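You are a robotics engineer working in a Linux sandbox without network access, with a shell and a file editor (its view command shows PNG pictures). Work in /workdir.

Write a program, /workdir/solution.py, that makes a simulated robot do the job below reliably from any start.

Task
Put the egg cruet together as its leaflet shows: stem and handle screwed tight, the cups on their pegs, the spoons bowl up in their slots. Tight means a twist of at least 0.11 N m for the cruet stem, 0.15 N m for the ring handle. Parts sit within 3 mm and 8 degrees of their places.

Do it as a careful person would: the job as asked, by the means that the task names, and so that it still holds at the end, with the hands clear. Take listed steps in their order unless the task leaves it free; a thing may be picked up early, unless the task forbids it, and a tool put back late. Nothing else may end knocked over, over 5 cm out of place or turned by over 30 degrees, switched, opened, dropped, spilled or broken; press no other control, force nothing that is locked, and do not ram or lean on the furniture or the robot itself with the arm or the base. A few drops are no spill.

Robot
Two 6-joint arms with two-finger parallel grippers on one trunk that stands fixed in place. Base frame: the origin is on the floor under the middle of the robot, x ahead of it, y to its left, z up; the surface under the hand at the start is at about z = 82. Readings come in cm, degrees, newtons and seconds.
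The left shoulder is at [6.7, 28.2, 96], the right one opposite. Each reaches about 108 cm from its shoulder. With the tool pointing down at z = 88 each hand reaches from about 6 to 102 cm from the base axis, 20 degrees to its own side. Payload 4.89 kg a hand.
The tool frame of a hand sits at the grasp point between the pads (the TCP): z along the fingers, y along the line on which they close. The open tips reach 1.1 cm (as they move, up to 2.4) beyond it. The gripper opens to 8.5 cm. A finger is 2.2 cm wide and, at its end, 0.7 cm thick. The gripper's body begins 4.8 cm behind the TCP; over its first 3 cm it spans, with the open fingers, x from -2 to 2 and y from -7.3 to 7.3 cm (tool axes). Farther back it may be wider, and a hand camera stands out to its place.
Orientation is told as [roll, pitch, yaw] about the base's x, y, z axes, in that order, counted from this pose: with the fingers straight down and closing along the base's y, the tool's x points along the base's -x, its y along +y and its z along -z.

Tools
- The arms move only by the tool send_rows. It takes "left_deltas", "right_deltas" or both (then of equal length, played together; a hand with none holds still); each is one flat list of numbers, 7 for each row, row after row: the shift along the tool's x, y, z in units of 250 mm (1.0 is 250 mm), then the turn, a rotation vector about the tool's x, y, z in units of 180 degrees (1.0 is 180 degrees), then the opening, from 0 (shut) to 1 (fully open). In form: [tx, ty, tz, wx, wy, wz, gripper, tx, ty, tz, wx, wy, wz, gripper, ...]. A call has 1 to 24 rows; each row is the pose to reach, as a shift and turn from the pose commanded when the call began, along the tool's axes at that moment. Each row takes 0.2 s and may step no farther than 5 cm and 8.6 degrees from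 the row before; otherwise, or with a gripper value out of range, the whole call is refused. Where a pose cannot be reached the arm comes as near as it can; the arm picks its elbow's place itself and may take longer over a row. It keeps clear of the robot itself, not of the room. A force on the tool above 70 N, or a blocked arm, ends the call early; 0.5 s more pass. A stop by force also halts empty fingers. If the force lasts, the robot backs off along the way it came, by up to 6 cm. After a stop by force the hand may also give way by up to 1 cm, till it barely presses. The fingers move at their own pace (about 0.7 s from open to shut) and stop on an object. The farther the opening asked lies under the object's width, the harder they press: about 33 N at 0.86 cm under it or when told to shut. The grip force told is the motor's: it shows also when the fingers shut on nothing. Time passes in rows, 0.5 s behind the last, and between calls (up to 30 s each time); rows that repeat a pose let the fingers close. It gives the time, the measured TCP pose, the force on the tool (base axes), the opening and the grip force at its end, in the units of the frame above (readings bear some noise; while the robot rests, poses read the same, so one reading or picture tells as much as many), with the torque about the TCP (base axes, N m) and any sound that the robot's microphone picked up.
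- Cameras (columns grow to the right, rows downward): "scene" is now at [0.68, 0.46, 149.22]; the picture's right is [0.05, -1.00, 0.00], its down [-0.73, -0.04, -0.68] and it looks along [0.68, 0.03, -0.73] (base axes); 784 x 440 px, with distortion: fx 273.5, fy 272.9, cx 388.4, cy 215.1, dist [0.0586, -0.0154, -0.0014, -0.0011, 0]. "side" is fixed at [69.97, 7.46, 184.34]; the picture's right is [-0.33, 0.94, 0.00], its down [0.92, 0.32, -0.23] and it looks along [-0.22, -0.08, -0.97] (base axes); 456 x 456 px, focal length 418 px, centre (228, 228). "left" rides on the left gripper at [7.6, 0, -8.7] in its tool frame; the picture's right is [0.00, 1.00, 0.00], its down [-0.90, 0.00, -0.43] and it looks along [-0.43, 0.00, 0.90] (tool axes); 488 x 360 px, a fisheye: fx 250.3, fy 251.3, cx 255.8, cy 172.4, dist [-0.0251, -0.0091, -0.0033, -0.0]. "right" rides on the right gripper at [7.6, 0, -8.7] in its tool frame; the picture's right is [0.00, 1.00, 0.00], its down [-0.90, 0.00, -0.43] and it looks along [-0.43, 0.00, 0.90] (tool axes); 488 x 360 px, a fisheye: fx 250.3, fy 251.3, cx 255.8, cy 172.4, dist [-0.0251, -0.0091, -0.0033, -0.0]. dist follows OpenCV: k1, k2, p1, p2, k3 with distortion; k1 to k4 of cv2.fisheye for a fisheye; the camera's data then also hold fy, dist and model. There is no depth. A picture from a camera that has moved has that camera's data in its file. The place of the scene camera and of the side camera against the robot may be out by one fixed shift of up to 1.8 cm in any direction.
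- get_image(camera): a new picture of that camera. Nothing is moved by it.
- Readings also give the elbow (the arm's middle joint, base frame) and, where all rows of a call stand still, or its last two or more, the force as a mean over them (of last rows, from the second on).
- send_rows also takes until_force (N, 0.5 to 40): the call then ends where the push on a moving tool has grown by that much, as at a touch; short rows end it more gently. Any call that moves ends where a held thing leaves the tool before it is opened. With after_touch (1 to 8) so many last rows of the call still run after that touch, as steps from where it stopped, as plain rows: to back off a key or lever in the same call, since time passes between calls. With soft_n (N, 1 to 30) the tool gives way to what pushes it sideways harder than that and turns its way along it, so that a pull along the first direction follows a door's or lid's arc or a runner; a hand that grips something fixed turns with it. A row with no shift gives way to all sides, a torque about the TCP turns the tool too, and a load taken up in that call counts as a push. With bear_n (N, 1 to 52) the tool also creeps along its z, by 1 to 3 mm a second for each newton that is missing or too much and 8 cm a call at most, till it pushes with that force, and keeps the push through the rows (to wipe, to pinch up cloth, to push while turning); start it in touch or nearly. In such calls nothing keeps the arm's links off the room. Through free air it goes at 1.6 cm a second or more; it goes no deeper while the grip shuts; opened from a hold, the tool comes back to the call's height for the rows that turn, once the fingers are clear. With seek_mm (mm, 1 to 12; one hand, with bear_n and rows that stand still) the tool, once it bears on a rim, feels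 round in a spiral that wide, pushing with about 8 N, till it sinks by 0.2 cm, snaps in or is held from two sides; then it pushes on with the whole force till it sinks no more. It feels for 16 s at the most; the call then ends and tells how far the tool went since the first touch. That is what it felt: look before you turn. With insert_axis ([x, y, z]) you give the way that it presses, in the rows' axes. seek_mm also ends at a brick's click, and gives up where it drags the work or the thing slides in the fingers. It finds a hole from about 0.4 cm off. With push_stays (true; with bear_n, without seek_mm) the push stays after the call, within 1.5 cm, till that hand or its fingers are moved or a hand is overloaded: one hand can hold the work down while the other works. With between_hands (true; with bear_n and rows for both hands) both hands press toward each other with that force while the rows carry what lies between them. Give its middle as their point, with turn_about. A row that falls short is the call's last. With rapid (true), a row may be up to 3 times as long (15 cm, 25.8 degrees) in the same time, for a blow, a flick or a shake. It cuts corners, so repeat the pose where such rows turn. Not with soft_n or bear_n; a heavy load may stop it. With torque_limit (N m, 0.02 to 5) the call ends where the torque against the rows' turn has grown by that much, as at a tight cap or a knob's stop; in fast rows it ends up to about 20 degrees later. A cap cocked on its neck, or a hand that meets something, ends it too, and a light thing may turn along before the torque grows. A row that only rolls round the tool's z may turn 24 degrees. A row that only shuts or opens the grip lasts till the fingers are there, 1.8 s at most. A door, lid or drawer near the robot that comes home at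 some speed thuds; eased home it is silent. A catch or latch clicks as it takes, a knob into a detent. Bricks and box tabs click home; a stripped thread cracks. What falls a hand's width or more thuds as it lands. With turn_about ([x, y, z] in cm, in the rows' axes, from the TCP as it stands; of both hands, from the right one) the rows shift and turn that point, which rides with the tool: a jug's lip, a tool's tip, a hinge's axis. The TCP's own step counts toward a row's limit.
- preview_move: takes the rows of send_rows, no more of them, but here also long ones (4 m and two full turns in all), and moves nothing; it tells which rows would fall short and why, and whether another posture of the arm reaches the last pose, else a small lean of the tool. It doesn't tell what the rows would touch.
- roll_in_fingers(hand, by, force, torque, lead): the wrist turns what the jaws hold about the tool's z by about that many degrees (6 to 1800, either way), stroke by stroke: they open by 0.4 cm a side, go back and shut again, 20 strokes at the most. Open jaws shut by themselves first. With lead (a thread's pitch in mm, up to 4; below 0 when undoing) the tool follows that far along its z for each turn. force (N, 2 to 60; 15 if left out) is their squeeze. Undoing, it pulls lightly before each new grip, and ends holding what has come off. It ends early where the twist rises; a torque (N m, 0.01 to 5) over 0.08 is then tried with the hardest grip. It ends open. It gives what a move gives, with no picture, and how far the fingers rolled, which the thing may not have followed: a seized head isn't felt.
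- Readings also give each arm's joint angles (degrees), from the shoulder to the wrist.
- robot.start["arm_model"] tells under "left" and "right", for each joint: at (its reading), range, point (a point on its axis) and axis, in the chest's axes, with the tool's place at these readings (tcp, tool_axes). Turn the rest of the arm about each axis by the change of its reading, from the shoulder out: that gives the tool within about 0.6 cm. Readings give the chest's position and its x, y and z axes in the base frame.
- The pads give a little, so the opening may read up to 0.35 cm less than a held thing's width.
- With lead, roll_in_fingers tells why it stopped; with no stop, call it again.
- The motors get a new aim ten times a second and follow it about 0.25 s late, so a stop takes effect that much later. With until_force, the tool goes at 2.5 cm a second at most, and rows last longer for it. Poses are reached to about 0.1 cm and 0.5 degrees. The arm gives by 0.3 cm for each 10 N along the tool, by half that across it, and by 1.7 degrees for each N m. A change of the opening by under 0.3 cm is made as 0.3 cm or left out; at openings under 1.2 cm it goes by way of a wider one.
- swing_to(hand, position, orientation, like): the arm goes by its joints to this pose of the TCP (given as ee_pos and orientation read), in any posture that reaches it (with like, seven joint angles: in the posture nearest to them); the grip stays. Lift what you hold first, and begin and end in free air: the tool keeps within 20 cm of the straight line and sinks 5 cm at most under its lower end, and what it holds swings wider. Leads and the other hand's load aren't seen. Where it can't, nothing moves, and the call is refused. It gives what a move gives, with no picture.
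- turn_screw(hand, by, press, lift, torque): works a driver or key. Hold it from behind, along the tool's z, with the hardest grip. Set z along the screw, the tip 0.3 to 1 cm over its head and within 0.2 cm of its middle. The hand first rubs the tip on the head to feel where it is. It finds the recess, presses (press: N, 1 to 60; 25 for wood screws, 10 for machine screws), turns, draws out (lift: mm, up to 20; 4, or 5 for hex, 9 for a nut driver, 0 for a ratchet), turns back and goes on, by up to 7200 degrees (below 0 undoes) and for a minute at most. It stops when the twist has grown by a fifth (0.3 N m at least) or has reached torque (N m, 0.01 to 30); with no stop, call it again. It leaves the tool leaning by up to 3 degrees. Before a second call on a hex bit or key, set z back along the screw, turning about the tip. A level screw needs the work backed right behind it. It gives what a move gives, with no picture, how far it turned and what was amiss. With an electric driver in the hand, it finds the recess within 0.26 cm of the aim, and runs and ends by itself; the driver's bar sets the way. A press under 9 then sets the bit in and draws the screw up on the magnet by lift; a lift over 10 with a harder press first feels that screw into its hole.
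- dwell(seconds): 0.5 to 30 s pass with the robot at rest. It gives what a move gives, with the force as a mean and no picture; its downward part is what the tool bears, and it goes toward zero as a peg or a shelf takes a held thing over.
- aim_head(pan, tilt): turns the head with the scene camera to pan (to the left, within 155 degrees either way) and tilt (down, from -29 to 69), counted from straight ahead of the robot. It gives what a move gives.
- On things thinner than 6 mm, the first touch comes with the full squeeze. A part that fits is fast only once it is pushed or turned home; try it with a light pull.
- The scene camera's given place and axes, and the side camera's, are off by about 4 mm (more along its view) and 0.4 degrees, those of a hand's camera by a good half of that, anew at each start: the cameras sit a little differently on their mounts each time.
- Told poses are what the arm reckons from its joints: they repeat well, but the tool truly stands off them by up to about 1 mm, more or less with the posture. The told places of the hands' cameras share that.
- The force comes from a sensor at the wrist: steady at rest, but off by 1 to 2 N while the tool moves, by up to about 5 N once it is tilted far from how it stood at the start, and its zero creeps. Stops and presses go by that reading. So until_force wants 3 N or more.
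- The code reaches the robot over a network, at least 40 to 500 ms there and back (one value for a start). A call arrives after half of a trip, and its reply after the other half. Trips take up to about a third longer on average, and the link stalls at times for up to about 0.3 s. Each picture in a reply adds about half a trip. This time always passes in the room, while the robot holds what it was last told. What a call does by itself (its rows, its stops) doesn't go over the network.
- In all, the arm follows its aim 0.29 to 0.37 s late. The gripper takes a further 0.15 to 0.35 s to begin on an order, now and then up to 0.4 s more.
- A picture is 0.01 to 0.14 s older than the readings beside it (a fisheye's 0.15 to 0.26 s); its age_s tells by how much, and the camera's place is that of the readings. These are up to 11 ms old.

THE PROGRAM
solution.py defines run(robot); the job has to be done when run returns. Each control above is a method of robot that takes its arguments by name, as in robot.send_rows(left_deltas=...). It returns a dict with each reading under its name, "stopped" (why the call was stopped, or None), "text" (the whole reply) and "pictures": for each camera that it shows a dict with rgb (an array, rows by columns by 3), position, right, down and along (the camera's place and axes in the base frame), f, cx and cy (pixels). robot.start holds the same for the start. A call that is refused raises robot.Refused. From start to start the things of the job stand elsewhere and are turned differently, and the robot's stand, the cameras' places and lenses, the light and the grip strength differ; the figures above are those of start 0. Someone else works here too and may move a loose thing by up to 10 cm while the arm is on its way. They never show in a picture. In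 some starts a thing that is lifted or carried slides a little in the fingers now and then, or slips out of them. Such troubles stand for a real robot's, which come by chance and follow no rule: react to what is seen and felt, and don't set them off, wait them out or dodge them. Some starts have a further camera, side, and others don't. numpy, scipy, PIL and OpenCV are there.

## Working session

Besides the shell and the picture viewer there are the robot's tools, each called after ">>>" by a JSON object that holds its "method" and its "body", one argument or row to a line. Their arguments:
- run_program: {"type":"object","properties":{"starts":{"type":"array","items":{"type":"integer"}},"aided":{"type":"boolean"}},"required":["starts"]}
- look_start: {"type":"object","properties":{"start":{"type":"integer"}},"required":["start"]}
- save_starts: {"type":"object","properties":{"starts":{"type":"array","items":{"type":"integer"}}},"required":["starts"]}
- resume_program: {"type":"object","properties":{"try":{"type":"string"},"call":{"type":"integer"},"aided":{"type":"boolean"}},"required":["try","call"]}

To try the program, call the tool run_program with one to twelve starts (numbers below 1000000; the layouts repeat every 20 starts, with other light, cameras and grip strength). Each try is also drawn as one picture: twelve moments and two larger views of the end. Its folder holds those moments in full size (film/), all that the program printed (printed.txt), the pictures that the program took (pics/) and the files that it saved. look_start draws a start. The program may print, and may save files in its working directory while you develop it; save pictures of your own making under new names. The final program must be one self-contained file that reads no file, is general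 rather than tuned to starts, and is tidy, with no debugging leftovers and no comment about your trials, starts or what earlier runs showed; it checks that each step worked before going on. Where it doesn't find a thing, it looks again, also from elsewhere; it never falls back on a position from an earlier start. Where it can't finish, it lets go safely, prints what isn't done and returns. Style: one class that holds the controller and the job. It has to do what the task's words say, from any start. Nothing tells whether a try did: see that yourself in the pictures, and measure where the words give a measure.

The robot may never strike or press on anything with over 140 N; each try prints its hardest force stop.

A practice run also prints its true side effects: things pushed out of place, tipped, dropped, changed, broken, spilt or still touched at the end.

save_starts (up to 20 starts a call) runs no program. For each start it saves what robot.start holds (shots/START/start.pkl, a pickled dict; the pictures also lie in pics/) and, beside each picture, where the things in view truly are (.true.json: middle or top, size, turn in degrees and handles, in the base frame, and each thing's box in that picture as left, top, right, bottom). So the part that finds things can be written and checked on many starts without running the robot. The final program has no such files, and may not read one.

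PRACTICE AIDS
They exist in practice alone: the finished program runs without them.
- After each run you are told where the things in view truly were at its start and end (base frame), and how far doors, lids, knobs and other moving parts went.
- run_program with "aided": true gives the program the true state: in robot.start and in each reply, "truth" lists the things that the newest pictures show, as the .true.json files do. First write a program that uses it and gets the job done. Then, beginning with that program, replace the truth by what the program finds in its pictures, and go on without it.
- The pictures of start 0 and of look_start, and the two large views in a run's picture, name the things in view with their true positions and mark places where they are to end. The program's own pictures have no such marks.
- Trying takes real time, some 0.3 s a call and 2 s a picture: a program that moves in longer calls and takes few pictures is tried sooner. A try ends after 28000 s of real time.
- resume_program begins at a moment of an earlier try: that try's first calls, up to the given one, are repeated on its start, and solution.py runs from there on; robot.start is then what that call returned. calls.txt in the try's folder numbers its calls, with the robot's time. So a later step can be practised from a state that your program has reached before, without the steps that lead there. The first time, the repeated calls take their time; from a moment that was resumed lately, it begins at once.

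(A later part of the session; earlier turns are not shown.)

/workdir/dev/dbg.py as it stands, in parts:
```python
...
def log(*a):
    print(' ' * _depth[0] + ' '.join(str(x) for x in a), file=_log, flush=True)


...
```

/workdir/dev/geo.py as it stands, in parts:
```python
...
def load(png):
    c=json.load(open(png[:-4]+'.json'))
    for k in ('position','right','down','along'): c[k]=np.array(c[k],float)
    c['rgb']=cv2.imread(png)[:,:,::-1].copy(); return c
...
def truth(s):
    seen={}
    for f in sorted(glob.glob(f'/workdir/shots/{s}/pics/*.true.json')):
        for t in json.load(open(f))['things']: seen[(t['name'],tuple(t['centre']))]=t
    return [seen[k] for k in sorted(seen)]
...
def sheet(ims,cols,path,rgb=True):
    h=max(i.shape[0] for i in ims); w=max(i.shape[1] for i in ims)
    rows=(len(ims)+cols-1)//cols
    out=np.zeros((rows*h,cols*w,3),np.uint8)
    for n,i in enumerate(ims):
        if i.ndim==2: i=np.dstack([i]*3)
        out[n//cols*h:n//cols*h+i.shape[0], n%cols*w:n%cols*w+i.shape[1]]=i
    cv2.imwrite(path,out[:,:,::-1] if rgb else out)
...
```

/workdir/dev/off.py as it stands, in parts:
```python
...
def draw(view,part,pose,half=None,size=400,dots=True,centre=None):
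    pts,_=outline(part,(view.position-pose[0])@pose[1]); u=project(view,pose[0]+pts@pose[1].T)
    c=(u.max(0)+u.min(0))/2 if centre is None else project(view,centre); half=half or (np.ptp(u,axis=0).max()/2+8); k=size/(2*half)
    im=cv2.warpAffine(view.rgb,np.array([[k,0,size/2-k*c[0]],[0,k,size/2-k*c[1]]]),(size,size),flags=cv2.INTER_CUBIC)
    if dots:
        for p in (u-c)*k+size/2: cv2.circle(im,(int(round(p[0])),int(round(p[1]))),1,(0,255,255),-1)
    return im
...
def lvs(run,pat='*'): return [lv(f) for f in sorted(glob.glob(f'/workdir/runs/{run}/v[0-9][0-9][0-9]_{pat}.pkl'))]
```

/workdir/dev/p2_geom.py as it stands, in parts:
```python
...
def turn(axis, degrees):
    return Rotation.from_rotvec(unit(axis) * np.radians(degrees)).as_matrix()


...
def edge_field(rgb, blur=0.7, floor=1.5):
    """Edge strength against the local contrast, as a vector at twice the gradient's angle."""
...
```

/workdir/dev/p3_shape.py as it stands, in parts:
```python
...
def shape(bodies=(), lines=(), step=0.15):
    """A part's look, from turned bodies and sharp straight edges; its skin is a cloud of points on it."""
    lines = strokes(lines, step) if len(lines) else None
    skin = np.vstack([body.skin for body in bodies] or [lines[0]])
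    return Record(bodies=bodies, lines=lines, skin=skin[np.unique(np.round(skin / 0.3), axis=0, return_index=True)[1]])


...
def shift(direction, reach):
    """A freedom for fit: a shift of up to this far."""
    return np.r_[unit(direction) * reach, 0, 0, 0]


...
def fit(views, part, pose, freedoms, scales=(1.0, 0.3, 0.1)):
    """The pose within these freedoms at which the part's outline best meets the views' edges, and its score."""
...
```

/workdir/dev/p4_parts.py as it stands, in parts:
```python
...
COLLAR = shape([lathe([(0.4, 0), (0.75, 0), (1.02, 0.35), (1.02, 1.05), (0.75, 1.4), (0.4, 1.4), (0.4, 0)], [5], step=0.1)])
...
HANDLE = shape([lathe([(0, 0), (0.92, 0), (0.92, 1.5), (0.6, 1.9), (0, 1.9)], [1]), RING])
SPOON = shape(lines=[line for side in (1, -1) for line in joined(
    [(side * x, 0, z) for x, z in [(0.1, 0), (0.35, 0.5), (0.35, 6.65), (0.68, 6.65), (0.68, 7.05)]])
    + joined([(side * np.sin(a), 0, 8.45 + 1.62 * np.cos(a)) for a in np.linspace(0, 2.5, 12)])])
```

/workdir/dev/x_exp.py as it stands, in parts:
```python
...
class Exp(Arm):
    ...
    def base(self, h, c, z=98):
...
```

>>> {"method": "run_program", "body": {
  "starts": [40,41,42,43,44,45,46,47,48,49,50,51],
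  "aided": true
}}

```text
start 40: the program ran to its end; ended at 81 s after 44 calls; force stops 0; side effects: none; picture: runs/014_start40/film.png
truly, at the start (base frame, cm): plated egg cup middle [66.6, -19.1, 85.6], turned -89.0 degrees; plated egg cup middle [66.7, -26.7, 85.6], turned -89.0 degrees; plated egg cup middle [63.1, -40.5, 84.6], turned -68.0 degrees; plated egg cup middle [60.6, -19.2, 85.6], turned -89.0 degrees; plated egg cup middle [66.3, -32.8, 85.6], turned 174.0 degrees; plated egg cup middle [60.8, -34.4, 85.6], turned -89.0 degrees; slotted spoon plate middle [54.9, 15.3, 83.7], turned -84.0 degrees; gilt collar middle [57.9, 33.5, 83.6], turned 67.0 degrees; egg spoon middle [61.8, 34.3, 88.6], turned -84.0 degrees; egg spoon middle [62.2, 30.3, 88.6], turned -84.0 degrees; egg spoon middle [62.6, 26.4, 88.6], turned -84.0 degrees; egg spoon middle [63.0, 22.4, 88.6], turned -84.0 degrees; egg spoon middle [63.4, 18.4, 88.6], turned -84.0 degrees; egg spoon middle [63.8, 14.4, 88.6], turned -84.0 degrees; cruet stem middle [52.2, 34.4, 88.6], turned -84.0 degrees; ring handle middle [58.4, 24.6, 83.6], turned -85.0 degrees
truly, at the end (base frame, cm): plated egg cup middle [66.6, -19.1, 85.6], turned -89.0 degrees; plated egg cup middle [66.7, -26.7, 85.6], turned -89.0 degrees; plated egg cup middle [63.1, -40.5, 84.6], turned -68.0 degrees; plated egg cup middle [60.6, -19.2, 85.6], turned -89.0 degrees; plated egg cup middle [66.3, -32.8, 85.6], turned 174.0 degrees; plated egg cup middle [60.8, -34.4, 85.6], turned -89.0 degrees; slotted spoon plate middle [54.9, 15.3, 83.7], turned -84.0 degrees; gilt collar middle [57.9, 33.5, 83.6], turned 67.0 degrees; egg spoon middle [61.8, 34.3, 88.6], turned -84.0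 degrees; egg spoon middle [62.2, 30.3, 88.6], turned -84.0 degrees; egg spoon middle [62.6, 26.4, 88.6], turned -84.0 degrees; egg spoon middle [63.0, 22.4, 88.6], turned -84.0 degrees; egg spoon middle [63.4, 18.4, 88.6], turned -84.0 degrees; egg spoon middle [63.8, 14.4, 88.6], turned -84.0 degrees; cruet stem middle [52.2, 34.4, 88.6], turned -84.0 degrees; ring handle middle [58.4, 24.6, 83.6], turned -85.0 degrees
t 80.4 [0.78, 0.81]

start 41: the program ran to its end; ended at 65 s after 42 calls; force stops 0; side effects: none; picture: runs/014_start41/film.png
truly, at the start (base frame, cm): plated egg cup middle [71.9, -38.7, 85.6], turned 90.0 degrees; plated egg cup middle [69.5, -45.7, 85.6], turned -91.0 degrees; plated egg cup middle [68.6, -59.6, 84.6], turned 158.0 degrees; plated egg cup middle [56.3, -42.3, 83.9], turned -96.0 degrees; plated egg cup middle [61.4, -59.7, 84.6], turned 118.0 degrees; plated egg cup middle [57.2, -49.3, 83.9], turned 93.0 degrees; slotted spoon plate middle [57.1, -2.6, 83.7], turned -81.0 degrees; gilt collar middle [63.0, 14.3, 83.6], turned 90.0 degrees; egg spoon middle [68.8, 15.4, 88.6], turned -94.0 degrees; egg spoon middle [68.5, 11.4, 88.6], turned -94.0 degrees; egg spoon middle [68.2, 7.4, 88.6], turned -94.0 degrees; egg spoon middle [67.9, 3.4, 88.6], turned -94.0 degrees; egg spoon middle [67.7, -0.6, 88.6], turned -94.0 degrees; egg spoon middle [67.4, -4.5, 88.6], turned -94.0 degrees; cruet stem middle [59.3, 17.1, 88.6], turned -94.0 degrees; ring handle middle [60.3, 10.2, 83.6], turned -17.0 degrees
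truly, at the end (base frame, cm): plated egg cup middle [71.9, -38.7, 85.6], turned 90.0 degrees; plated egg cup middle [69.5, -45.7, 85.6], turned -91.0 degrees; plated egg cup middle [68.6, -59.6, 84.6], turned 158.0 degrees; plated egg cup middle [56.3, -42.3, 83.9], turned -96.0 degrees; plated egg cup middle [61.4, -59.7, 84.6], turned 118.0 degrees; plated egg cup middle [57.2, -49.3, 83.9], turned 93.0 degrees; slotted spoon plate middle [57.1, -2.6, 83.7], turned -81.0 degrees; gilt collar middle [63.0, 14.3, 83.6], turned 90.0 degrees; egg spoon middle [68.8, 15.4, 88.6], turned -94.0 degrees; egg spoon middle [68.5, 11.4, 88.6], turned -94.0 degrees; egg spoon middle [68.2, 7.4, 88.6], turned -94.0 degrees; egg spoon middle [67.9, 3.4, 88.6], turned -94.0 degrees; egg spoon middle [67.7, -0.6, 88.6], turned -94.0 degrees; egg spoon middle [67.4, -4.5, 88.6], turned -94.0 degrees; cruet stem middle [59.3, 17.1, 88.6], turned -94.0 degrees; ring handle middle [60.3, 10.2, 83.6], turned -17.0 degrees
t 65.2 [0.78, 0.83]

start 42: the program ran to its end; ended at 76 s after 44 calls; force stops 0; side effects: none; picture: runs/014_start42/film.png
truly, at the start (base frame, cm): plated egg cup middle [73.7, -29.7, 85.6], turned -86.0 degrees; plated egg cup middle [74.3, -37.3, 85.6], turned -86.0 degrees; plated egg cup middle [68.4, -52.2, 84.6], turned -164.0 degrees; plated egg cup middle [67.8, -30.2, 85.6], turned -86.0 degrees; plated egg cup middle [67.5, -38.1, 85.6], turned 87.0 degrees; plated egg cup middle [62.5, -47.6, 83.9], turned -56.0 degrees; slotted spoon plate middle [61.7, 3.5, 83.7], turned 177.0 degrees; gilt collar middle [59.8, 18.9, 83.6], turned 143.0 degrees; egg spoon middle [66.5, 23.7, 88.6], turned -82.0 degrees; egg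 spoon middle [67.1, 19.7, 88.6], turned -82.0 degrees; egg spoon middle [67.6, 15.8, 88.6], turned -82.0 degrees; egg spoon middle [68.1, 11.8, 88.6], turned -82.0 degrees; egg spoon middle [68.7, 7.8, 88.6], turned -82.0 degrees; egg spoon middle [69.2, 3.9, 88.6], turned -82.0 degrees; cruet stem middle [57.0, 23.4, 88.6], turned -82.0 degrees; ring handle middle [58.4, 13.0, 85.8], turned -82.0 degrees
truly, at the end (base frame, cm): plated egg cup middle [73.7, -29.7, 85.6], turned -86.0 degrees; plated egg cup middle [74.3, -37.3, 85.6], turned -86.0 degrees; plated egg cup middle [68.4, -52.2, 84.6], turned -164.0 degrees; plated egg cup middle [67.8, -30.2, 85.6], turned -86.0 degrees; plated egg cup middle [67.5, -38.1, 85.6], turned 87.0 degrees; plated egg cup middle [62.5, -47.6, 83.9], turned -56.0 degrees; slotted spoon plate middle [61.7, 3.5, 83.7], turned 177.0 degrees; gilt collar middle [59.8, 18.9, 83.6], turned 143.0 degrees; egg spoon middle [66.5, 23.7, 88.6], turned -82.0 degrees; egg spoon middle [67.1, 19.7, 88.6], turned -82.0 degrees; egg spoon middle [67.6, 15.8, 88.6], turned -82.0 degrees; egg spoon middle [68.1, 11.8, 88.6], turned -82.0 degrees; egg spoon middle [68.7, 7.8, 88.6], turned -82.0 degrees; egg spoon middle [69.2, 3.9, 88.6], turned -82.0 degrees; cruet stem middle [57.0, 23.4, 88.6], turned -82.0 degrees; ring handle middle [58.4, 13.0, 85.8], turned -82.0 degrees
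t 75.4 [0.83, 0.84]

start 43: the program ran to its end; ended at 79 s after 42 calls; force stops 0; side effects: none; picture: runs/014_start43/film.png
truly, at the start (base frame, cm): plated egg cup middle [70.0, -44.9, 83.9], turned -71.0 degrees; plated egg cup middle [64.2, -50.6, 85.6], turned -94.0 degrees; plated egg cup middle [58.0, -56.9, 85.6], turned -60.0 degrees; plated egg cup middle [53.2, -44.2, 83.9], turned -76.0 degrees; plated egg cup middle [58.3, -50.2, 85.6], turned -94.0 degrees; plated egg cup middle [56.0, -64.7, 84.6], turned 158.0 degrees; slotted spoon plate middle [57.0, -8.4, 83.7], turned -153.0 degrees; gilt collar middle [63.1, 1.1, 83.6], turned -121.0 degrees; egg spoon middle [69.9, 9.3, 88.6], turned -96.0 degrees; egg spoon middle [69.4, 5.3, 88.6], turned -96.0 degrees; egg spoon middle [69.0, 1.4, 88.6], turned -96.0 degrees; egg spoon middle [68.5, -2.6, 88.6], turned -96.0 degrees; egg spoon middle [68.1, -6.6, 88.6], turned -96.0 degrees; egg spoon middle [67.7, -10.6, 88.6], turned -96.0 degrees; cruet stem middle [60.5, 11.3, 88.6], turned -96.0 degrees; ring handle middle [61.0, 5.3, 83.6], turned 5.0 degrees
truly, at the end (base frame, cm): plated egg cup middle [70.0, -44.9, 83.9], turned -71.0 degrees; plated egg cup middle [64.2, -50.6, 85.6], turned -94.0 degrees; plated egg cup middle [58.0, -56.9, 85.6], turned -60.0 degrees; plated egg cup middle [53.2, -44.2, 83.9], turned -76.0 degrees; plated egg cup middle [58.3, -50.2, 85.6], turned -94.0 degrees; plated egg cup middle [56.0, -64.7, 84.6], turned 158.0 degrees; slotted spoon plate middle [57.0, -8.4, 83.7], turned -153.0 degrees; gilt collar middle [63.1, 1.1, 83.6], turned -121.0 degrees; egg spoon middle [69.9, 9.3, 88.6], turned -96.0 degrees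; egg spoon middle [69.4, 5.3, 88.6], turned -96.0 degrees; egg spoon middle [69.0, 1.4, 88.6], turned -96.0 degrees; egg spoon middle [68.5, -2.6, 88.6], turned -96.0 degrees; egg spoon middle [68.1, -6.6, 88.6], turned -96.0 degrees; egg spoon middle [67.7, -10.6, 88.6], turned -96.0 degrees; cruet stem middle [60.5, 11.3, 88.6], turned -96.0 degrees; ring handle middle [61.0, 5.3, 83.6], turned 5.0 degrees
t 77.8 [0.74, 0.75]

start 44: the program ran to its end; ended at 73 s after 44 calls; force stops 0; side effects: none; picture: runs/014_start44/film.png
truly, at the start (base frame, cm): plated egg cup middle [67.9, -28.3, 85.6], turned -97.0 degrees; plated egg cup middle [59.6, -41.6, 85.6], turned 20.0 degrees; plated egg cup middle [66.1, -43.4, 85.6], turned -97.0 degrees; plated egg cup middle [62.0, -27.6, 85.6], turned -97.0 degrees; plated egg cup middle [63.8, -35.3, 85.6], turned -156.0 degrees; plated egg cup middle [64.6, -48.9, 84.6], turned 85.0 degrees; slotted spoon plate middle [59.7, 11.3, 83.7], turned 155.0 degrees; gilt collar middle [68.6, 14.7, 83.6], turned -5.0 degrees; egg spoon middle [72.6, 25.4, 88.6], turned -97.0 degrees; egg spoon middle [72.1, 21.4, 88.6], turned -97.0 degrees; egg spoon middle [71.6, 17.5, 88.6], turned -97.0 degrees; egg spoon middle [71.1, 13.5, 88.6], turned -97.0 degrees; egg spoon middle [70.7, 9.5, 88.6], turned -97.0 degrees; egg spoon middle [70.2, 5.6, 88.6], turned -97.0 degrees; cruet stem middle [63.3, 27.5, 88.6], turned -97.0 degrees; ring handle middle [68.7, 26.5, 83.6], turned 15.0 degrees
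truly, at the end (base frame, cm): plated egg cup middle [67.9, -28.3, 85.6], turned -97.0 degrees; plated egg cup middle [59.6, -41.6, 85.6], turned 20.0 degrees; plated egg cup middle [66.1, -43.4, 85.6], turned -97.0 degrees; plated egg cup middle [62.0, -27.6, 85.6], turned -97.0 degrees; plated egg cup middle [63.8, -35.3, 85.6], turned -156.0 degrees; plated egg cup middle [64.6, -48.9, 84.6], turned 85.0 degrees; slotted spoon plate middle [59.7, 11.3, 83.7], turned 155.0 degrees; gilt collar middle [68.6, 14.7, 83.6], turned -5.0 degrees; egg spoon middle [72.6, 25.4, 88.6], turned -97.0 degrees; egg spoon middle [72.1, 21.4, 88.6], turned -97.0 degrees; egg spoon middle [71.6, 17.5, 88.6], turned -97.0 degrees; egg spoon middle [71.1, 13.5, 88.6], turned -97.0 degrees; egg spoon middle [70.7, 9.5, 88.6], turned -97.0 degrees; egg spoon middle [70.2, 5.6, 88.6], turned -97.0 degrees; cruet stem middle [63.3, 27.5, 88.6], turned -97.0 degrees; ring handle middle [68.7, 26.5, 83.6], turned 15.0 degrees
t 72.7 [0.75, 0.7]

start 45: the program ran to its end; ended at 67 s after 44 calls; force stops 0; side effects: none; picture: runs/014_start45/film.png
truly, at the start (base frame, cm): plated egg cup middle [65.0, -24.5, 85.6], turned -83.0 degrees; plated egg cup middle [65.9, -32.1, 85.6], turned -83.0 degrees; plated egg cup middle [66.9, -39.6, 85.6], turned -83.0 degrees; plated egg cup middle [59.0, -25.3, 85.6], turned -83.0 degrees; plated egg cup middle [60.0, -32.8, 85.6], turned -83.0 degrees; plated egg cup middle [60.9, -40.4, 85.6], turned -83.0 degrees; slotted spoon plate middle [54.0, 11.4, 83.7], turned -87.0 degrees; gilt collar middle [58.8, 23.9, 83.6], turned -113.0 degrees; egg spoon middle [61.9, 30.0, 88.6], turned -87.0 degrees;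 egg spoon middle [62.1, 26.1, 88.6], turned -87.0 degrees; egg spoon middle [62.3, 22.1, 88.6], turned -87.0 degrees; egg spoon middle [62.5, 18.1, 88.6], turned -87.0 degrees; egg spoon middle [62.7, 14.1, 88.6], turned -87.0 degrees; egg spoon middle [62.9, 10.1, 88.6], turned -87.0 degrees; cruet stem middle [52.3, 30.6, 88.6], turned -87.0 degrees; ring handle middle [50.9, 22.0, 83.8], turned 60.0 degrees
truly, at the end (base frame, cm): plated egg cup middle [65.0, -24.5, 85.6], turned -83.0 degrees; plated egg cup middle [65.9, -32.1, 85.6], turned -83.0 degrees; plated egg cup middle [66.9, -39.6, 85.6], turned -83.0 degrees; plated egg cup middle [59.0, -25.3, 85.6], turned -83.0 degrees; plated egg cup middle [60.0, -32.8, 85.6], turned -83.0 degrees; plated egg cup middle [60.9, -40.4, 85.6], turned -83.0 degrees; slotted spoon plate middle [54.0, 11.4, 83.7], turned -87.0 degrees; gilt collar middle [58.8, 23.9, 83.6], turned -113.0 degrees; egg spoon middle [61.9, 30.0, 88.6], turned -87.0 degrees; egg spoon middle [62.1, 26.1, 88.6], turned -87.0 degrees; egg spoon middle [62.3, 22.1, 88.6], turned -87.0 degrees; egg spoon middle [62.5, 18.1, 88.6], turned -87.0 degrees; egg spoon middle [62.7, 14.1, 88.6], turned -87.0 degrees; egg spoon middle [62.9, 10.1, 88.6], turned -87.0 degrees; cruet stem middle [52.3, 30.6, 88.6], turned -87.0 degrees; ring handle middle [50.9, 22.0, 83.8], turned 60.0 degrees
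t 66.4 [0.81, 0.84]

start 46: the program ran to its end; ended at 67 s after 44 calls; force stops 0; side effects: none; picture: runs/014_start46/film.png
truly, at the start (base frame, cm): plated egg cup middle [69.3, -24.0, 85.6], turned -89.0 degrees; plated egg cup middle [64.6, -46.0, 84.6], turned -171.0 degrees; plated egg cup middle [69.4, -39.2, 85.6], turned -89.0 degrees; plated egg cup middle [63.3, -24.1, 85.6], turned -89.0 degrees; plated egg cup middle [61.5, -29.9, 85.6], turned -178.0 degrees; plated egg cup middle [57.0, -43.2, 83.9], turned 105.0 degrees; slotted spoon plate middle [55.3, 12.1, 83.7], turned 30.0 degrees; gilt collar middle [56.5, 25.6, 83.6], turned -89.0 degrees; egg spoon middle [67.0, 29.9, 88.6], turned -89.0 degrees; egg spoon middle [67.0, 25.9, 88.6], turned -89.0 degrees; egg spoon middle [67.0, 21.9, 88.6], turned -89.0 degrees; egg spoon middle [67.1, 17.9, 88.6], turned -89.0 degrees; egg spoon middle [67.1, 13.9, 88.6], turned -89.0 degrees; egg spoon middle [67.1, 9.9, 88.6], turned -89.0 degrees; cruet stem middle [57.4, 30.8, 88.6], turned -89.0 degrees; ring handle middle [62.8, 24.3, 83.6], turned -55.0 degrees
truly, at the end (base frame, cm): plated egg cup middle [69.3, -24.0, 85.6], turned -89.0 degrees; plated egg cup middle [64.6, -46.0, 84.6], turned -171.0 degrees; plated egg cup middle [69.4, -39.2, 85.6], turned -89.0 degrees; plated egg cup middle [63.3, -24.1, 85.6], turned -89.0 degrees; plated egg cup middle [61.5, -29.9, 85.6], turned -178.0 degrees; plated egg cup middle [57.0, -43.2, 83.9], turned 105.0 degrees; slotted spoon plate middle [55.3, 12.1, 83.7], turned 30.0 degrees; gilt collar middle [56.5, 25.6, 83.6], turned -89.0 degrees; egg spoon middle [67.0, 29.9, 88.6], turned -89.0 degrees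; egg spoon middle [67.0, 25.9, 88.6], turned -89.0 degrees; egg spoon middle [67.0, 21.9, 88.6], turned -89.0 degrees; egg spoon middle [67.1, 17.9, 88.6], turned -89.0 degrees; egg spoon middle [67.1, 13.9, 88.6], turned -89.0 degrees; egg spoon middle [67.1, 9.9, 88.6], turned -89.0 degrees; cruet stem middle [57.4, 30.8, 88.6], turned -89.0 degrees; ring handle middle [62.8, 24.3, 83.6], turned -55.0 degrees
t 66.6 [0.81, 0.83]

start 47: the program ran to its end; ended at 67 s after 42 calls; force stops 0; side effects: none; picture: runs/014_start47/film.png
truly, at the start (base frame, cm): plated egg cup middle [82.5, -25.0, 85.6], turned -89.0 degrees; plated egg cup middle [81.8, -46.6, 84.6], turned 10.0 degrees; plated egg cup middle [82.8, -40.2, 85.6], turned -89.0 degrees; plated egg cup middle [75.1, -26.9, 85.6], turned 175.0 degrees; plated egg cup middle [80.6, -34.0, 85.6], turned -3.0 degrees; plated egg cup middle [69.3, -41.2, 83.9], turned 120.0 degrees; slotted spoon plate middle [70.4, 9.1, 83.7], turned -85.0 degrees; gilt collar middle [72.7, 19.9, 83.6], turned -60.0 degrees; egg spoon middle [77.7, 28.0, 88.6], turned -85.0 degrees; egg spoon middle [78.0, 24.0, 88.6], turned -85.0 degrees; egg spoon middle [78.4, 20.0, 88.6], turned -85.0 degrees; egg spoon middle [78.7, 16.0, 88.6], turned -85.0 degrees; egg spoon middle [79.0, 12.0, 88.6], turned -85.0 degrees; egg spoon middle [79.4, 8.0, 88.6], turned -85.0 degrees; cruet stem middle [68.2, 28.2, 88.6], turned -85.0 degrees; ring handle middle [72.2, 23.9, 83.6], turned -4.0 degrees
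truly, at the end (base frame, cm): plated egg cup middle [82.5, -25.0, 85.6], turned -89.0 degrees; plated egg cup middle [81.8, -46.6, 84.6], turned 10.0 degrees; plated egg cup middle [82.8, -40.2, 85.6], turned -89.0 degrees; plated egg cup middle [75.1, -26.9, 85.6], turned 175.0 degrees; plated egg cup middle [80.6, -34.0, 85.6], turned -3.0 degrees; plated egg cup middle [69.3, -41.2, 83.9], turned 120.0 degrees; slotted spoon plate middle [70.4, 9.1, 83.7], turned -85.0 degrees; gilt collar middle [72.7, 19.9, 83.6], turned -60.0 degrees; egg spoon middle [77.7, 28.0, 88.6], turned -85.0 degrees; egg spoon middle [78.0, 24.0, 88.6], turned -85.0 degrees; egg spoon middle [78.4, 20.0, 88.6], turned -85.0 degrees; egg spoon middle [78.7, 16.0, 88.6], turned -85.0 degrees; egg spoon middle [79.0, 12.0, 88.6], turned -85.0 degrees; egg spoon middle [79.4, 8.0, 88.6], turned -85.0 degrees; cruet stem middle [68.2, 28.2, 88.6], turned -85.0 degrees; ring handle middle [72.2, 23.9, 83.6], turned -4.0 degrees
t 66.2 [0.81, 0.82]

start 48: the program ran to its end; ended at 68 s after 44 calls; force stops 0; side effects: none; picture: runs/014_start48/film.png
truly, at the start (base frame, cm): plated egg cup middle [65.9, -26.2, 85.6], turned -88.0 degrees; plated egg cup middle [66.2, -33.8, 85.6], turned -88.0 degrees; plated egg cup middle [63.7, -47.6, 83.9], turned -178.0 degrees; plated egg cup middle [59.9, -26.4, 85.6], turned -88.0 degrees; plated egg cup middle [60.1, -47.4, 84.6], turned -164.0 degrees; plated egg cup middle [60.5, -41.6, 85.6], turned -88.0 degrees; slotted spoon plate middle [53.3, 9.4, 83.7], turned -88.0 degrees; gilt collar middle [53.3, 24.4, 83.6], turned 77.0 degrees; egg spoon middle [61.4, 27.9, 88.6], turned -88.0 degrees;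 egg spoon middle [61.5, 23.9, 88.6], turned -88.0 degrees; egg spoon middle [61.7, 20.0, 88.6], turned -88.0 degrees; egg spoon middle [61.9, 16.0, 88.6], turned -88.0 degrees; egg spoon middle [62.0, 12.0, 88.6], turned -88.0 degrees; egg spoon middle [62.2, 8.0, 88.6], turned -88.0 degrees; cruet stem middle [51.8, 28.5, 88.6], turned -88.0 degrees; ring handle middle [52.0, 19.8, 83.8], turned -1.0 degrees
truly, at the end (base frame, cm): plated egg cup middle [65.9, -26.2, 85.6], turned -88.0 degrees; plated egg cup middle [66.2, -33.8, 85.6], turned -88.0 degrees; plated egg cup middle [63.7, -47.6, 83.9], turned -178.0 degrees; plated egg cup middle [59.9, -26.4, 85.6], turned -88.0 degrees; plated egg cup middle [60.1, -47.4, 84.6], turned -164.0 degrees; plated egg cup middle [60.5, -41.6, 85.6], turned -88.0 degrees; slotted spoon plate middle [53.3, 9.4, 83.7], turned -88.0 degrees; gilt collar middle [53.3, 24.4, 83.6], turned 77.0 degrees; egg spoon middle [61.4, 27.9, 88.6], turned -88.0 degrees; egg spoon middle [61.5, 23.9, 88.6], turned -88.0 degrees; egg spoon middle [61.7, 20.0, 88.6], turned -88.0 degrees; egg spoon middle [61.9, 16.0, 88.6], turned -88.0 degrees; egg spoon middle [62.0, 12.0, 88.6], turned -88.0 degrees; egg spoon middle [62.2, 8.0, 88.6], turned -88.0 degrees; cruet stem middle [51.8, 28.5, 88.6], turned -88.0 degrees; ring handle middle [52.0, 19.8, 83.8], turned -1.0 degrees
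t 67.5 [0.87, 0.78]

start 49: the program ran to its end; ended at 79 s after 44 calls; force stops 0; side effects: none; picture: runs/014_start49/film.png
truly, at the start (base frame, cm): plated egg cup middle [71.3, -21.7, 85.6], turned -83.0 degrees; plated egg cup middle [72.2, -29.3, 85.6], turned -83.0 degrees; plated egg cup middle [60.5, -31.2, 83.9], turned 96.0 degrees; plated egg cup middle [65.4, -22.4, 85.6], turned -83.0 degrees; plated egg cup middle [70.0, -44.2, 84.6], turned -45.0 degrees; plated egg cup middle [71.4, -36.5, 85.6], turned -10.0 degrees; slotted spoon plate middle [56.7, 12.5, 83.7], turned -83.0 degrees; gilt collar middle [59.3, 24.5, 83.6], turned -70.0 degrees; egg spoon middle [63.3, 31.6, 88.6], turned -83.0 degrees; egg spoon middle [63.7, 27.6, 88.6], turned -83.0 degrees; egg spoon middle [64.2, 23.7, 88.6], turned -83.0 degrees; egg spoon middle [64.7, 19.7, 88.6], turned -83.0 degrees; egg spoon middle [65.1, 15.7, 88.6], turned -83.0 degrees; egg spoon middle [65.6, 11.8, 88.6], turned -83.0 degrees; cruet stem middle [53.7, 31.5, 88.6], turned -83.0 degrees; ring handle middle [54.9, 21.1, 85.8], turned -83.0 degrees
truly, at the end (base frame, cm): plated egg cup middle [71.3, -21.7, 85.6], turned -83.0 degrees; plated egg cup middle [72.2, -29.3, 85.6], turned -83.0 degrees; plated egg cup middle [60.5, -31.2, 83.9], turned 96.0 degrees; plated egg cup middle [65.4, -22.4, 85.6], turned -83.0 degrees; plated egg cup middle [70.0, -44.2, 84.6], turned -45.0 degrees; plated egg cup middle [71.4, -36.5, 85.6], turned -10.0 degrees; slotted spoon plate middle [56.7, 12.5, 83.7], turned -83.0 degrees; gilt collar middle [59.3, 24.5, 83.6], turned -70.0 degrees; egg spoon middle [63.3, 31.6, 88.6], turned -83.0 degrees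; egg spoon middle [63.7, 27.6, 88.6], turned -83.0 degrees; egg spoon middle [64.2, 23.7, 88.6], turned -83.0 degrees; egg spoon middle [64.7, 19.7, 88.6], turned -83.0 degrees; egg spoon middle [65.1, 15.7, 88.6], turned -83.0 degrees; egg spoon middle [65.6, 11.8, 88.6], turned -83.0 degrees; cruet stem middle [53.7, 31.5, 88.6], turned -83.0 degrees; ring handle middle [54.9, 21.1, 85.8], turned -83.0 degrees
t 78.5 [0.87, 0.84]

start 50: the program ran to its end; ended at 69 s after 44 calls; force stops 0; side effects: none; picture: runs/014_start50/film.png
truly, at the start (base frame, cm): plated egg cup middle [65.6, -36.3, 85.6], turned -91.0 degrees; plated egg cup middle [65.5, -42.6, 85.6], turned -6.0 degrees; plated egg cup middle [65.3, -51.5, 85.6], turned -91.0 degrees; plated egg cup middle [59.6, -36.2, 85.6], turned -91.0 degrees; plated egg cup middle [55.8, -57.9, 84.6], turned -106.0 degrees; plated egg cup middle [52.0, -44.3, 83.9], turned 81.0 degrees; slotted spoon plate middle [53.1, -0.6, 83.7], turned -94.0 degrees; gilt collar middle [59.5, 10.3, 83.6], turned -127.0 degrees; egg spoon middle [63.2, 16.9, 88.6], turned -94.0 degrees; egg spoon middle [62.9, 12.9, 88.6], turned -94.0 degrees; egg spoon middle [62.6, 8.9, 88.6], turned -94.0 degrees; egg spoon middle [62.4, 4.9, 88.6], turned -94.0 degrees; egg spoon middle [62.1, 1.0, 88.6], turned -94.0 degrees; egg spoon middle [61.8, -3.0, 88.6], turned -94.0 degrees; cruet stem middle [53.8, 18.6, 88.6], turned -94.0 degrees; ring handle middle [53.1, 8.1, 85.8], turned -94.0 degrees
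truly, at the end (base frame, cm): plated egg cup middle [65.6, -36.3, 85.6], turned -91.0 degrees; plated egg cup middle [65.5, -42.6, 85.6], turned -6.0 degrees; plated egg cup middle [65.3, -51.5, 85.6], turned -91.0 degrees; plated egg cup middle [59.6, -36.2, 85.6], turned -91.0 degrees; plated egg cup middle [55.8, -57.9, 84.6], turned -106.0 degrees; plated egg cup middle [52.0, -44.3, 83.9], turned 81.0 degrees; slotted spoon plate middle [53.1, -0.6, 83.7], turned -94.0 degrees; gilt collar middle [59.5, 10.3, 83.6], turned -127.0 degrees; egg spoon middle [63.2, 16.9, 88.6], turned -94.0 degrees; egg spoon middle [62.9, 12.9, 88.6], turned -94.0 degrees; egg spoon middle [62.6, 8.9, 88.6], turned -94.0 degrees; egg spoon middle [62.4, 4.9, 88.6], turned -94.0 degrees; egg spoon middle [62.1, 1.0, 88.6], turned -94.0 degrees; egg spoon middle [61.8, -3.0, 88.6], turned -94.0 degrees; cruet stem middle [53.8, 18.6, 88.6], turned -94.0 degrees; ring handle middle [53.1, 8.1, 85.8], turned -94.0 degrees
t 69.3 [0.86, 0.84]

start 51: the program ran to its end; ended at 81 s after 44 calls; force stops 0; side effects: none; picture: runs/014_start51/film.png
truly, at the start (base frame, cm): plated egg cup middle [72.6, -24.3, 84.8], turned -31.0 degrees; plated egg cup middle [67.3, -31.5, 85.6], turned -87.0 degrees; plated egg cup middle [68.2, -37.5, 85.6], turned -174.0 degrees; plated egg cup middle [55.6, -24.6, 83.9], turned -89.0 degrees; plated egg cup middle [60.7, -45.8, 84.6], turned -2.0 degrees; plated egg cup middle [68.3, -45.4, 84.6], turned -159.0 degrees; slotted spoon plate middle [52.3, 11.0, 83.7], turned -87.0 degrees; gilt collar middle [57.3, 26.7, 83.6], turned 47.0 degrees; egg spoon middle [60.2, 29.6, 88.6], turned -87.0 degrees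; egg spoon middle [60.4, 25.7, 88.6], turned -87.0 degrees; egg spoon middle [60.6, 21.7, 88.6], turned -87.0 degrees; egg spoon middle [60.8, 17.7, 88.6], turned -87.0 degrees; egg spoon middle [61.0, 13.7, 88.6], turned -87.0 degrees; egg spoon middle [61.2, 9.7, 88.6], turned -87.0 degrees; cruet stem middle [50.6, 30.2, 88.6], turned -87.0 degrees; ring handle middle [51.2, 19.7, 85.8], turned -87.0 degrees
truly, at the end (base frame, cm): plated egg cup middle [72.6, -24.3, 84.8], turned -31.0 degrees; plated egg cup middle [67.3, -31.5, 85.6], turned -87.0 degrees; plated egg cup middle [68.2, -37.5, 85.6], turned -174.0 degrees; plated egg cup middle [55.6, -24.6, 83.9], turned -89.0 degrees; plated egg cup middle [60.7, -45.8, 84.6], turned -2.0 degrees; plated egg cup middle [68.3, -45.4, 84.6], turned -159.0 degrees; slotted spoon plate middle [52.3, 11.0, 83.7], turned -87.0 degrees; gilt collar middle [57.3, 26.7, 83.6], turned 47.0 degrees; egg spoon middle [60.2, 29.6, 88.6], turned -87.0 degrees; egg spoon middle [60.4, 25.7, 88.6], turned -87.0 degrees; egg spoon middle [60.6, 21.7, 88.6], turned -87.0 degrees; egg spoon middle [60.8, 17.7, 88.6], turned -87.0 degrees; egg spoon middle [61.0, 13.7, 88.6], turned -87.0 degrees; egg spoon middle [61.2, 9.7, 88.6], turned -87.0 degrees; cruet stem middle [50.6, 30.2, 88.6], turned -87.0 degrees; ring handle middle [51.2, 19.7, 85.8], turned -87.0 degrees
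t 80.4 [0.83, 0.83]
```

```bash
cd /workdir/dev
cat >> off.py <<'E'
def dv(run,n):
    d=pickle.load(open(f'/workdir/runs/{run}/v{n:03d}.pkl','rb')); v=Record(**d); v.rgb=cv2.imdecode(v.rgb,1)
    v.valid=np.unpackbits(v.valid).reshape(v.rgb.shape[:2]).astype(np.float32); v.field=edge_field(v.rgb)*v.valid[...,None]; return v
def dvs(run,ns=None):
    ns=ns or sorted(int(os.path.basename(f)[1:4]) for f in glob.glob(f'/workdir/runs/{run}/v[0-9][0-9][0-9].pkl'))
    return [dv(run,n) for n in ns]
def tr(run): return pickle.load(open(f'/workdir/runs/{run}/truth.pkl','rb'))
E
for s in 40 41 43 47 51; do grep -h "fit" ../runs/014_start$s/log.txt | cut -c1-200; grep -c view ../runs/014_start$s/log.txt; done; python3 - <<'E'
from off import *
ims=[]
for s in (43,44,50):
    V=dvs(f'014_start{s}'); print(len(V),[v.hand[0] for v in V])
    ims+=[V[i].rgb for i in (-12,-11,-9,-8)]
sheet(ims,4,'/workdir/v/a.png')
E
```

```text
  . fit [view2,view3,view4] <[61.46 -2.35 83.45] z[0. 0. 1.] x[1. 0. 0.]> moved [0.06 0.1  0.05] score 1.20 [1.23 1.3  1.07]
  . fit [view2,view3,view4] <[61.5  -2.33 83.39] z[0. 0. 1.] x[0.86 0.51 0.  ]> moved [ 0.04  0.02 -0.06] score 0.82 [0.68 0.97 0.81]
  . fit [view6,view7,view8] <[61.5  -2.31 83.39] z[0. 0. 1.] x[1. 0. 0.]> moved [-0.05 -0.01 -0.01] score 1.23 [1.27 1.25 1.16]
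  . fit [view6,view7,view8] <[61.52 -2.31 83.32] z[0. 0. 1.] x[0.86 0.51 0.  ]> moved [ 0.02  0.01 -0.07] score 0.85 [0.69 0.99 0.86]
32
  . fit [view2,view3,view4] <[ 65.24 -21.14  83.41] z[0. 0. 1.] x[1. 0. 0.]> moved [-0.06  0.06  0.01] score 1.34 [1.42 1.39 1.2 ]
  . fit [view2,view3,view4] <[ 65.27 -21.12  83.35] z[0. 0. 1.] x[0.88 0.48 0.  ]> moved [ 0.02  0.02 -0.06] score 0.90 [0.81 1.03 0.85]
  . fit [view6,view7] <[ 65.31 -21.09  83.5 ] z[0. 0. 1.] x[1. 0. 0.]> moved [ 0.01 -0.04  0.1 ] score 1.39 [1.36 1.42]
  . fit [view6,view7] <[ 65.33 -21.08  83.46] z[0. 0. 1.] x[0.88 0.48 0.  ]> moved [ 0.01  0.01 -0.04] score 0.87 [0.77 0.96]
31
  . fit [view2,view3,view4] <[ 62.88 -27.15  83.5 ] z[0. 0. 1.] x[1. 0. 0.]> moved [-0.02  0.05  0.1 ] score 1.26 [1.39 1.19 1.2 ]
  . fit [view2,view3,view4] <[ 62.88 -27.14  83.43] z[0. 0. 1.] x[0.92 0.4  0.  ]> moved [-0.    0.   -0.07] score 0.83 [0.82 0.82 0.84]
  . fit [view6,view7] <[ 62.82 -27.11  83.43] z[0. 0. 1.] x[1. 0. 0.]> moved [-0.08  0.09  0.03] score 1.40 [1.33 1.46]
  . fit [view6,view7] <[ 62.85 -27.11  83.38] z[0. 0. 1.] x[0.92 0.4  0.  ]> moved [ 0.02  0.   -0.06] score 0.88 [0.74 1.03]
31
  . fit [view2,view3,view4] <[77.29 -8.23 83.45] z[0. 0. 1.] x[1. 0. 0.]> moved [-0.01  0.07  0.05] score 1.36 [1.41 1.52 1.16]
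  . fit [view2,view3,view4] <[77.31 -8.23 83.41] z[0. 0. 1.] x[0.86 0.52 0.  ]> moved [ 0.02  0.   -0.05] score 0.94 [0.81 1.11 0.88]
  . fit [view6,view7] <[77.24 -8.23 83.47] z[0. 0. 1.] x[1. 0. 0.]> moved [-0.06  0.07  0.07] score 1.44 [1.32 1.55]
  . fit [view6,view7] <[77.26 -8.22 83.44] z[0. 0. 1.] x[0.85 0.52 0.  ]> moved [ 0.02  0.   -0.03] score 0.92 [0.76 1.09]
31
  . fit [view2,view3,view4] <[61.3  -7.26 83.52] z[0. 0. 1.] x[1. 0. 0.]> moved [-0.1  -0.01  0.12] score 1.15 [1.28 1.17 0.99]
  . fit [view2,view3,view4] <[61.32 -7.26 83.43] z[0. 0. 1.] x[0.84 0.54 0.  ]> moved [ 0.02 -0.   -0.09] score 0.79 [0.71 0.84 0.81]
  . fit [view6,view7,view8] <[61.28 -7.26 83.38] z[0. 0. 1.] x[1. 0. 0.]> moved [ 0.03 -0.01 -0.02] score 1.23 [1.31 1.23 1.15]
  . fit [view6,view7,view8] <[61.29 -7.26 83.35] z[0. 0. 1.] x[0.84 0.54 0.  ]> moved [ 0.01  0.   -0.03] score 0.86 [0.7  0.98 0.89]
32
19 ['r', 'r', 'r', 'r', 'l', 'l', 'l', 'l', 'l', 'l', 'l', 'l', 'l', 'r', 'r', 'r', 'r', 'r', 'r']
20 ['r', 'r', 'r', 'r', 'l', 'l', 'l', 'l', 'l', 'l', 'l', 'l', 'l', 'l', 'r', 'r', 'r', 'r', 'r', 'r']
20 ['r', 'r', 'r', 'r', 'l', 'l', 'l', 'l', 'l', 'l', 'l', 'l', 'l', 'l', 'r', 'r', 'r', 'r', 'r', 'r']
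```

View /workdir/v/a.png

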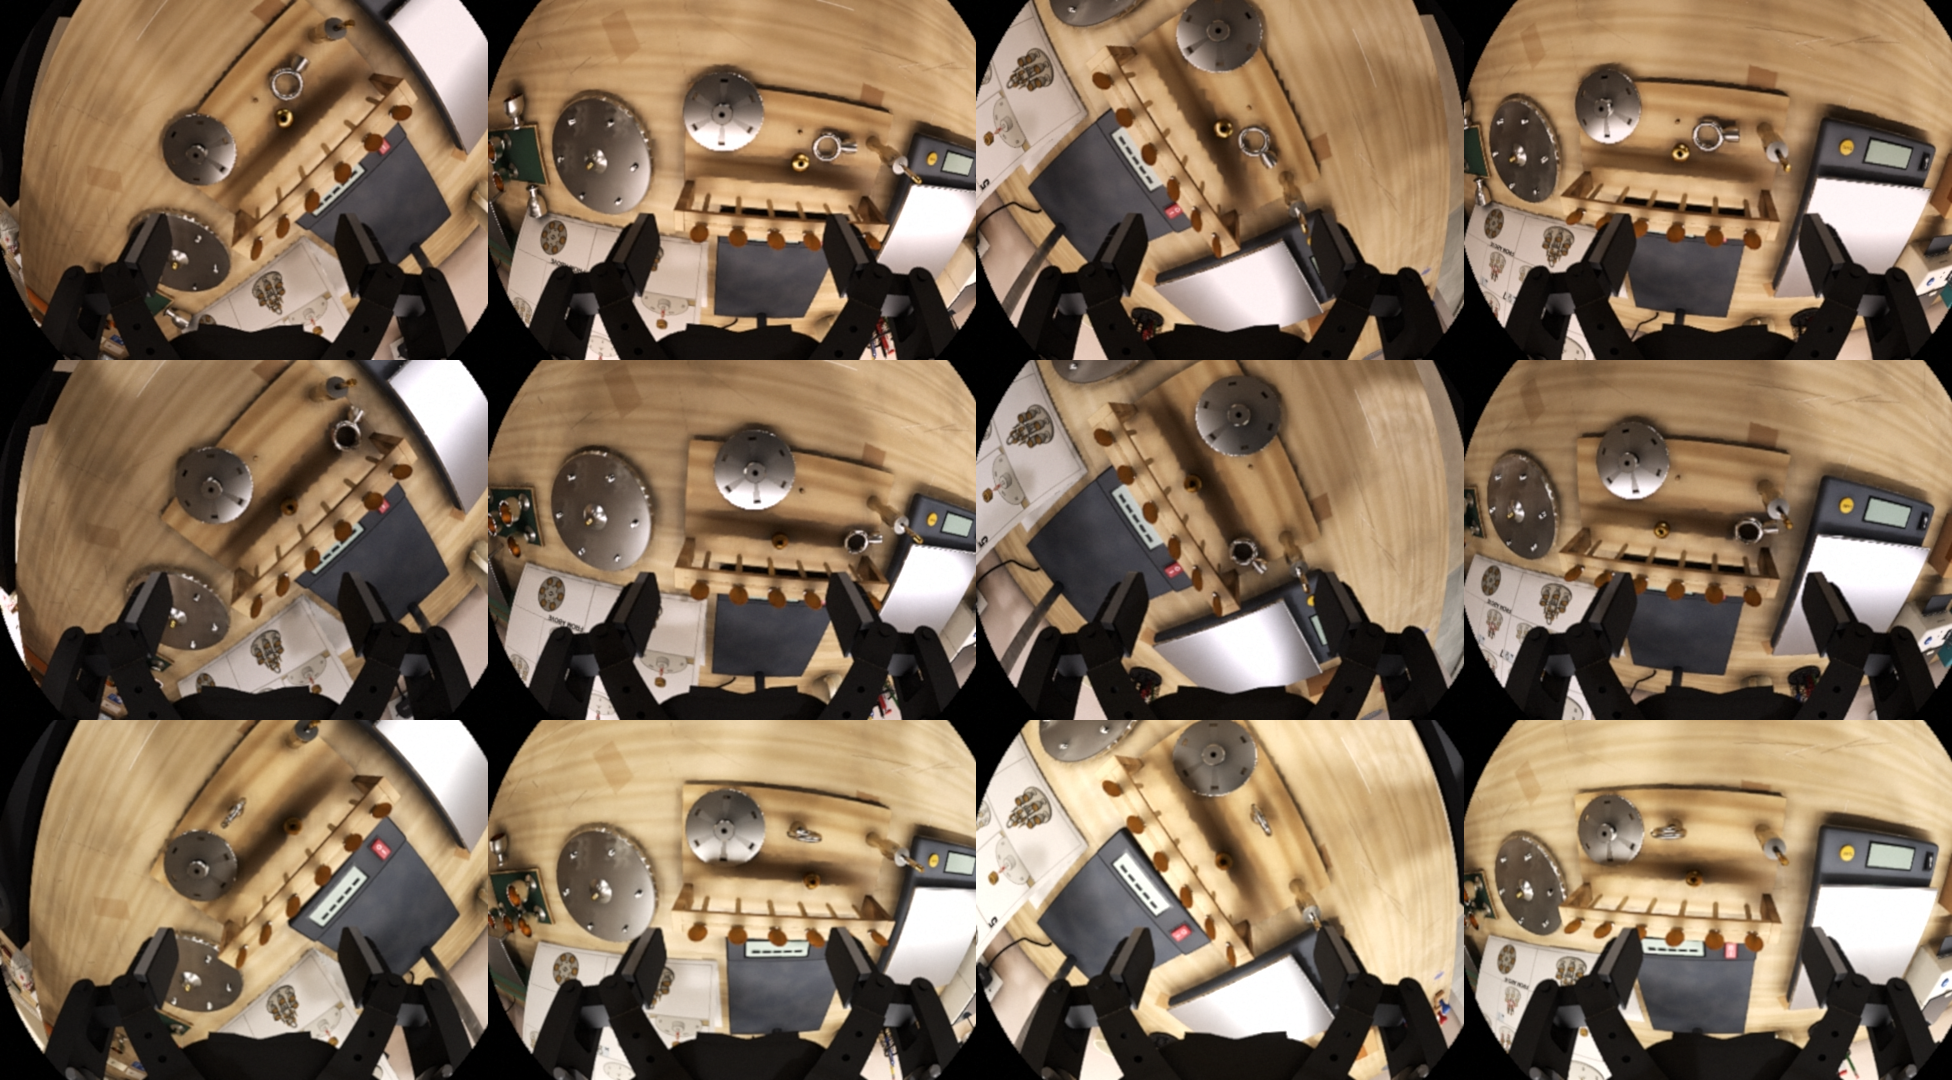

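```bash
cd /workdir/dev; cat > t13.py <<'E'
from off import *
# optimise the dimensions of the parts on close views with known poses
import itertools
NAMES={'cruet stem':'STEM','plated egg cup':'CUP','slotted spoon plate':'PLATE','gilt collar':'COLLAR','ring handle':'HANDLE','egg spoon':'SPOON'}
ims=[]
for run in ('012_start17','012_start9','012_start11'):
    for tag,part,z in (('collar',COLLAR,82.9),('spoon',SPOON,83.6),('handle',HANDLE,82.9)):
        V=lvs(run,'*_'+tag)[:2]+lvs(run,'*_'+tag+'_at')[:1]
        line=[l for l in open(f'/workdir/runs/{run}/log.txt') if l.startswith('locate '+tag) or l.startswith(tag+' [')][0]
        import re
        nums=[float(x) for x in re.findall(r'-?\d+\.?\d*',line)]
        if tag=='spoon': p=np.array(nums[3:6]); yaw=[t for t in truth(int(run.split('start')[1])) if t['name']=='egg spoon'][0]['yaw']
        else: p=np.array(nums[:3]); yaw=nums[3]
        pose,sc=fit(V,part,(p,turn(Z,yaw)),[shift(X,.2),shift(Y,.2),shift(Z,.2)])
        print(run,tag,pose[0],sc)
        ims+=[draw(V[1],part,pose,size=300),draw(V[2],part,pose,size=300)]
sheet(ims,6,'/workdir/v/a.png')
E
python3 t13.py
```

```text
012_start17 collar [60.29 26.79 82.89] 0.8630251040070352
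012_start17 spoon [68.54 11.02 83.44] 0.9331540206039654
012_start17 handle [57.88 20.21 82.74] 0.6972875930867217
012_start9 collar [59.19 24.57 83.18] 0.720455037602393
012_start9 spoon [65.54 11.83 83.43] 0.9154083966911563
012_start9 handle [54.91 21.17 82.76] 0.771164995367136
012_start11 collar [57.13 26.7  83.19] 0.71797212661241
012_start11 spoon [61.07  9.65 83.39] 0.938632299758072
012_start11 handle [51.18 19.65 82.81] 0.6733836110522148
```

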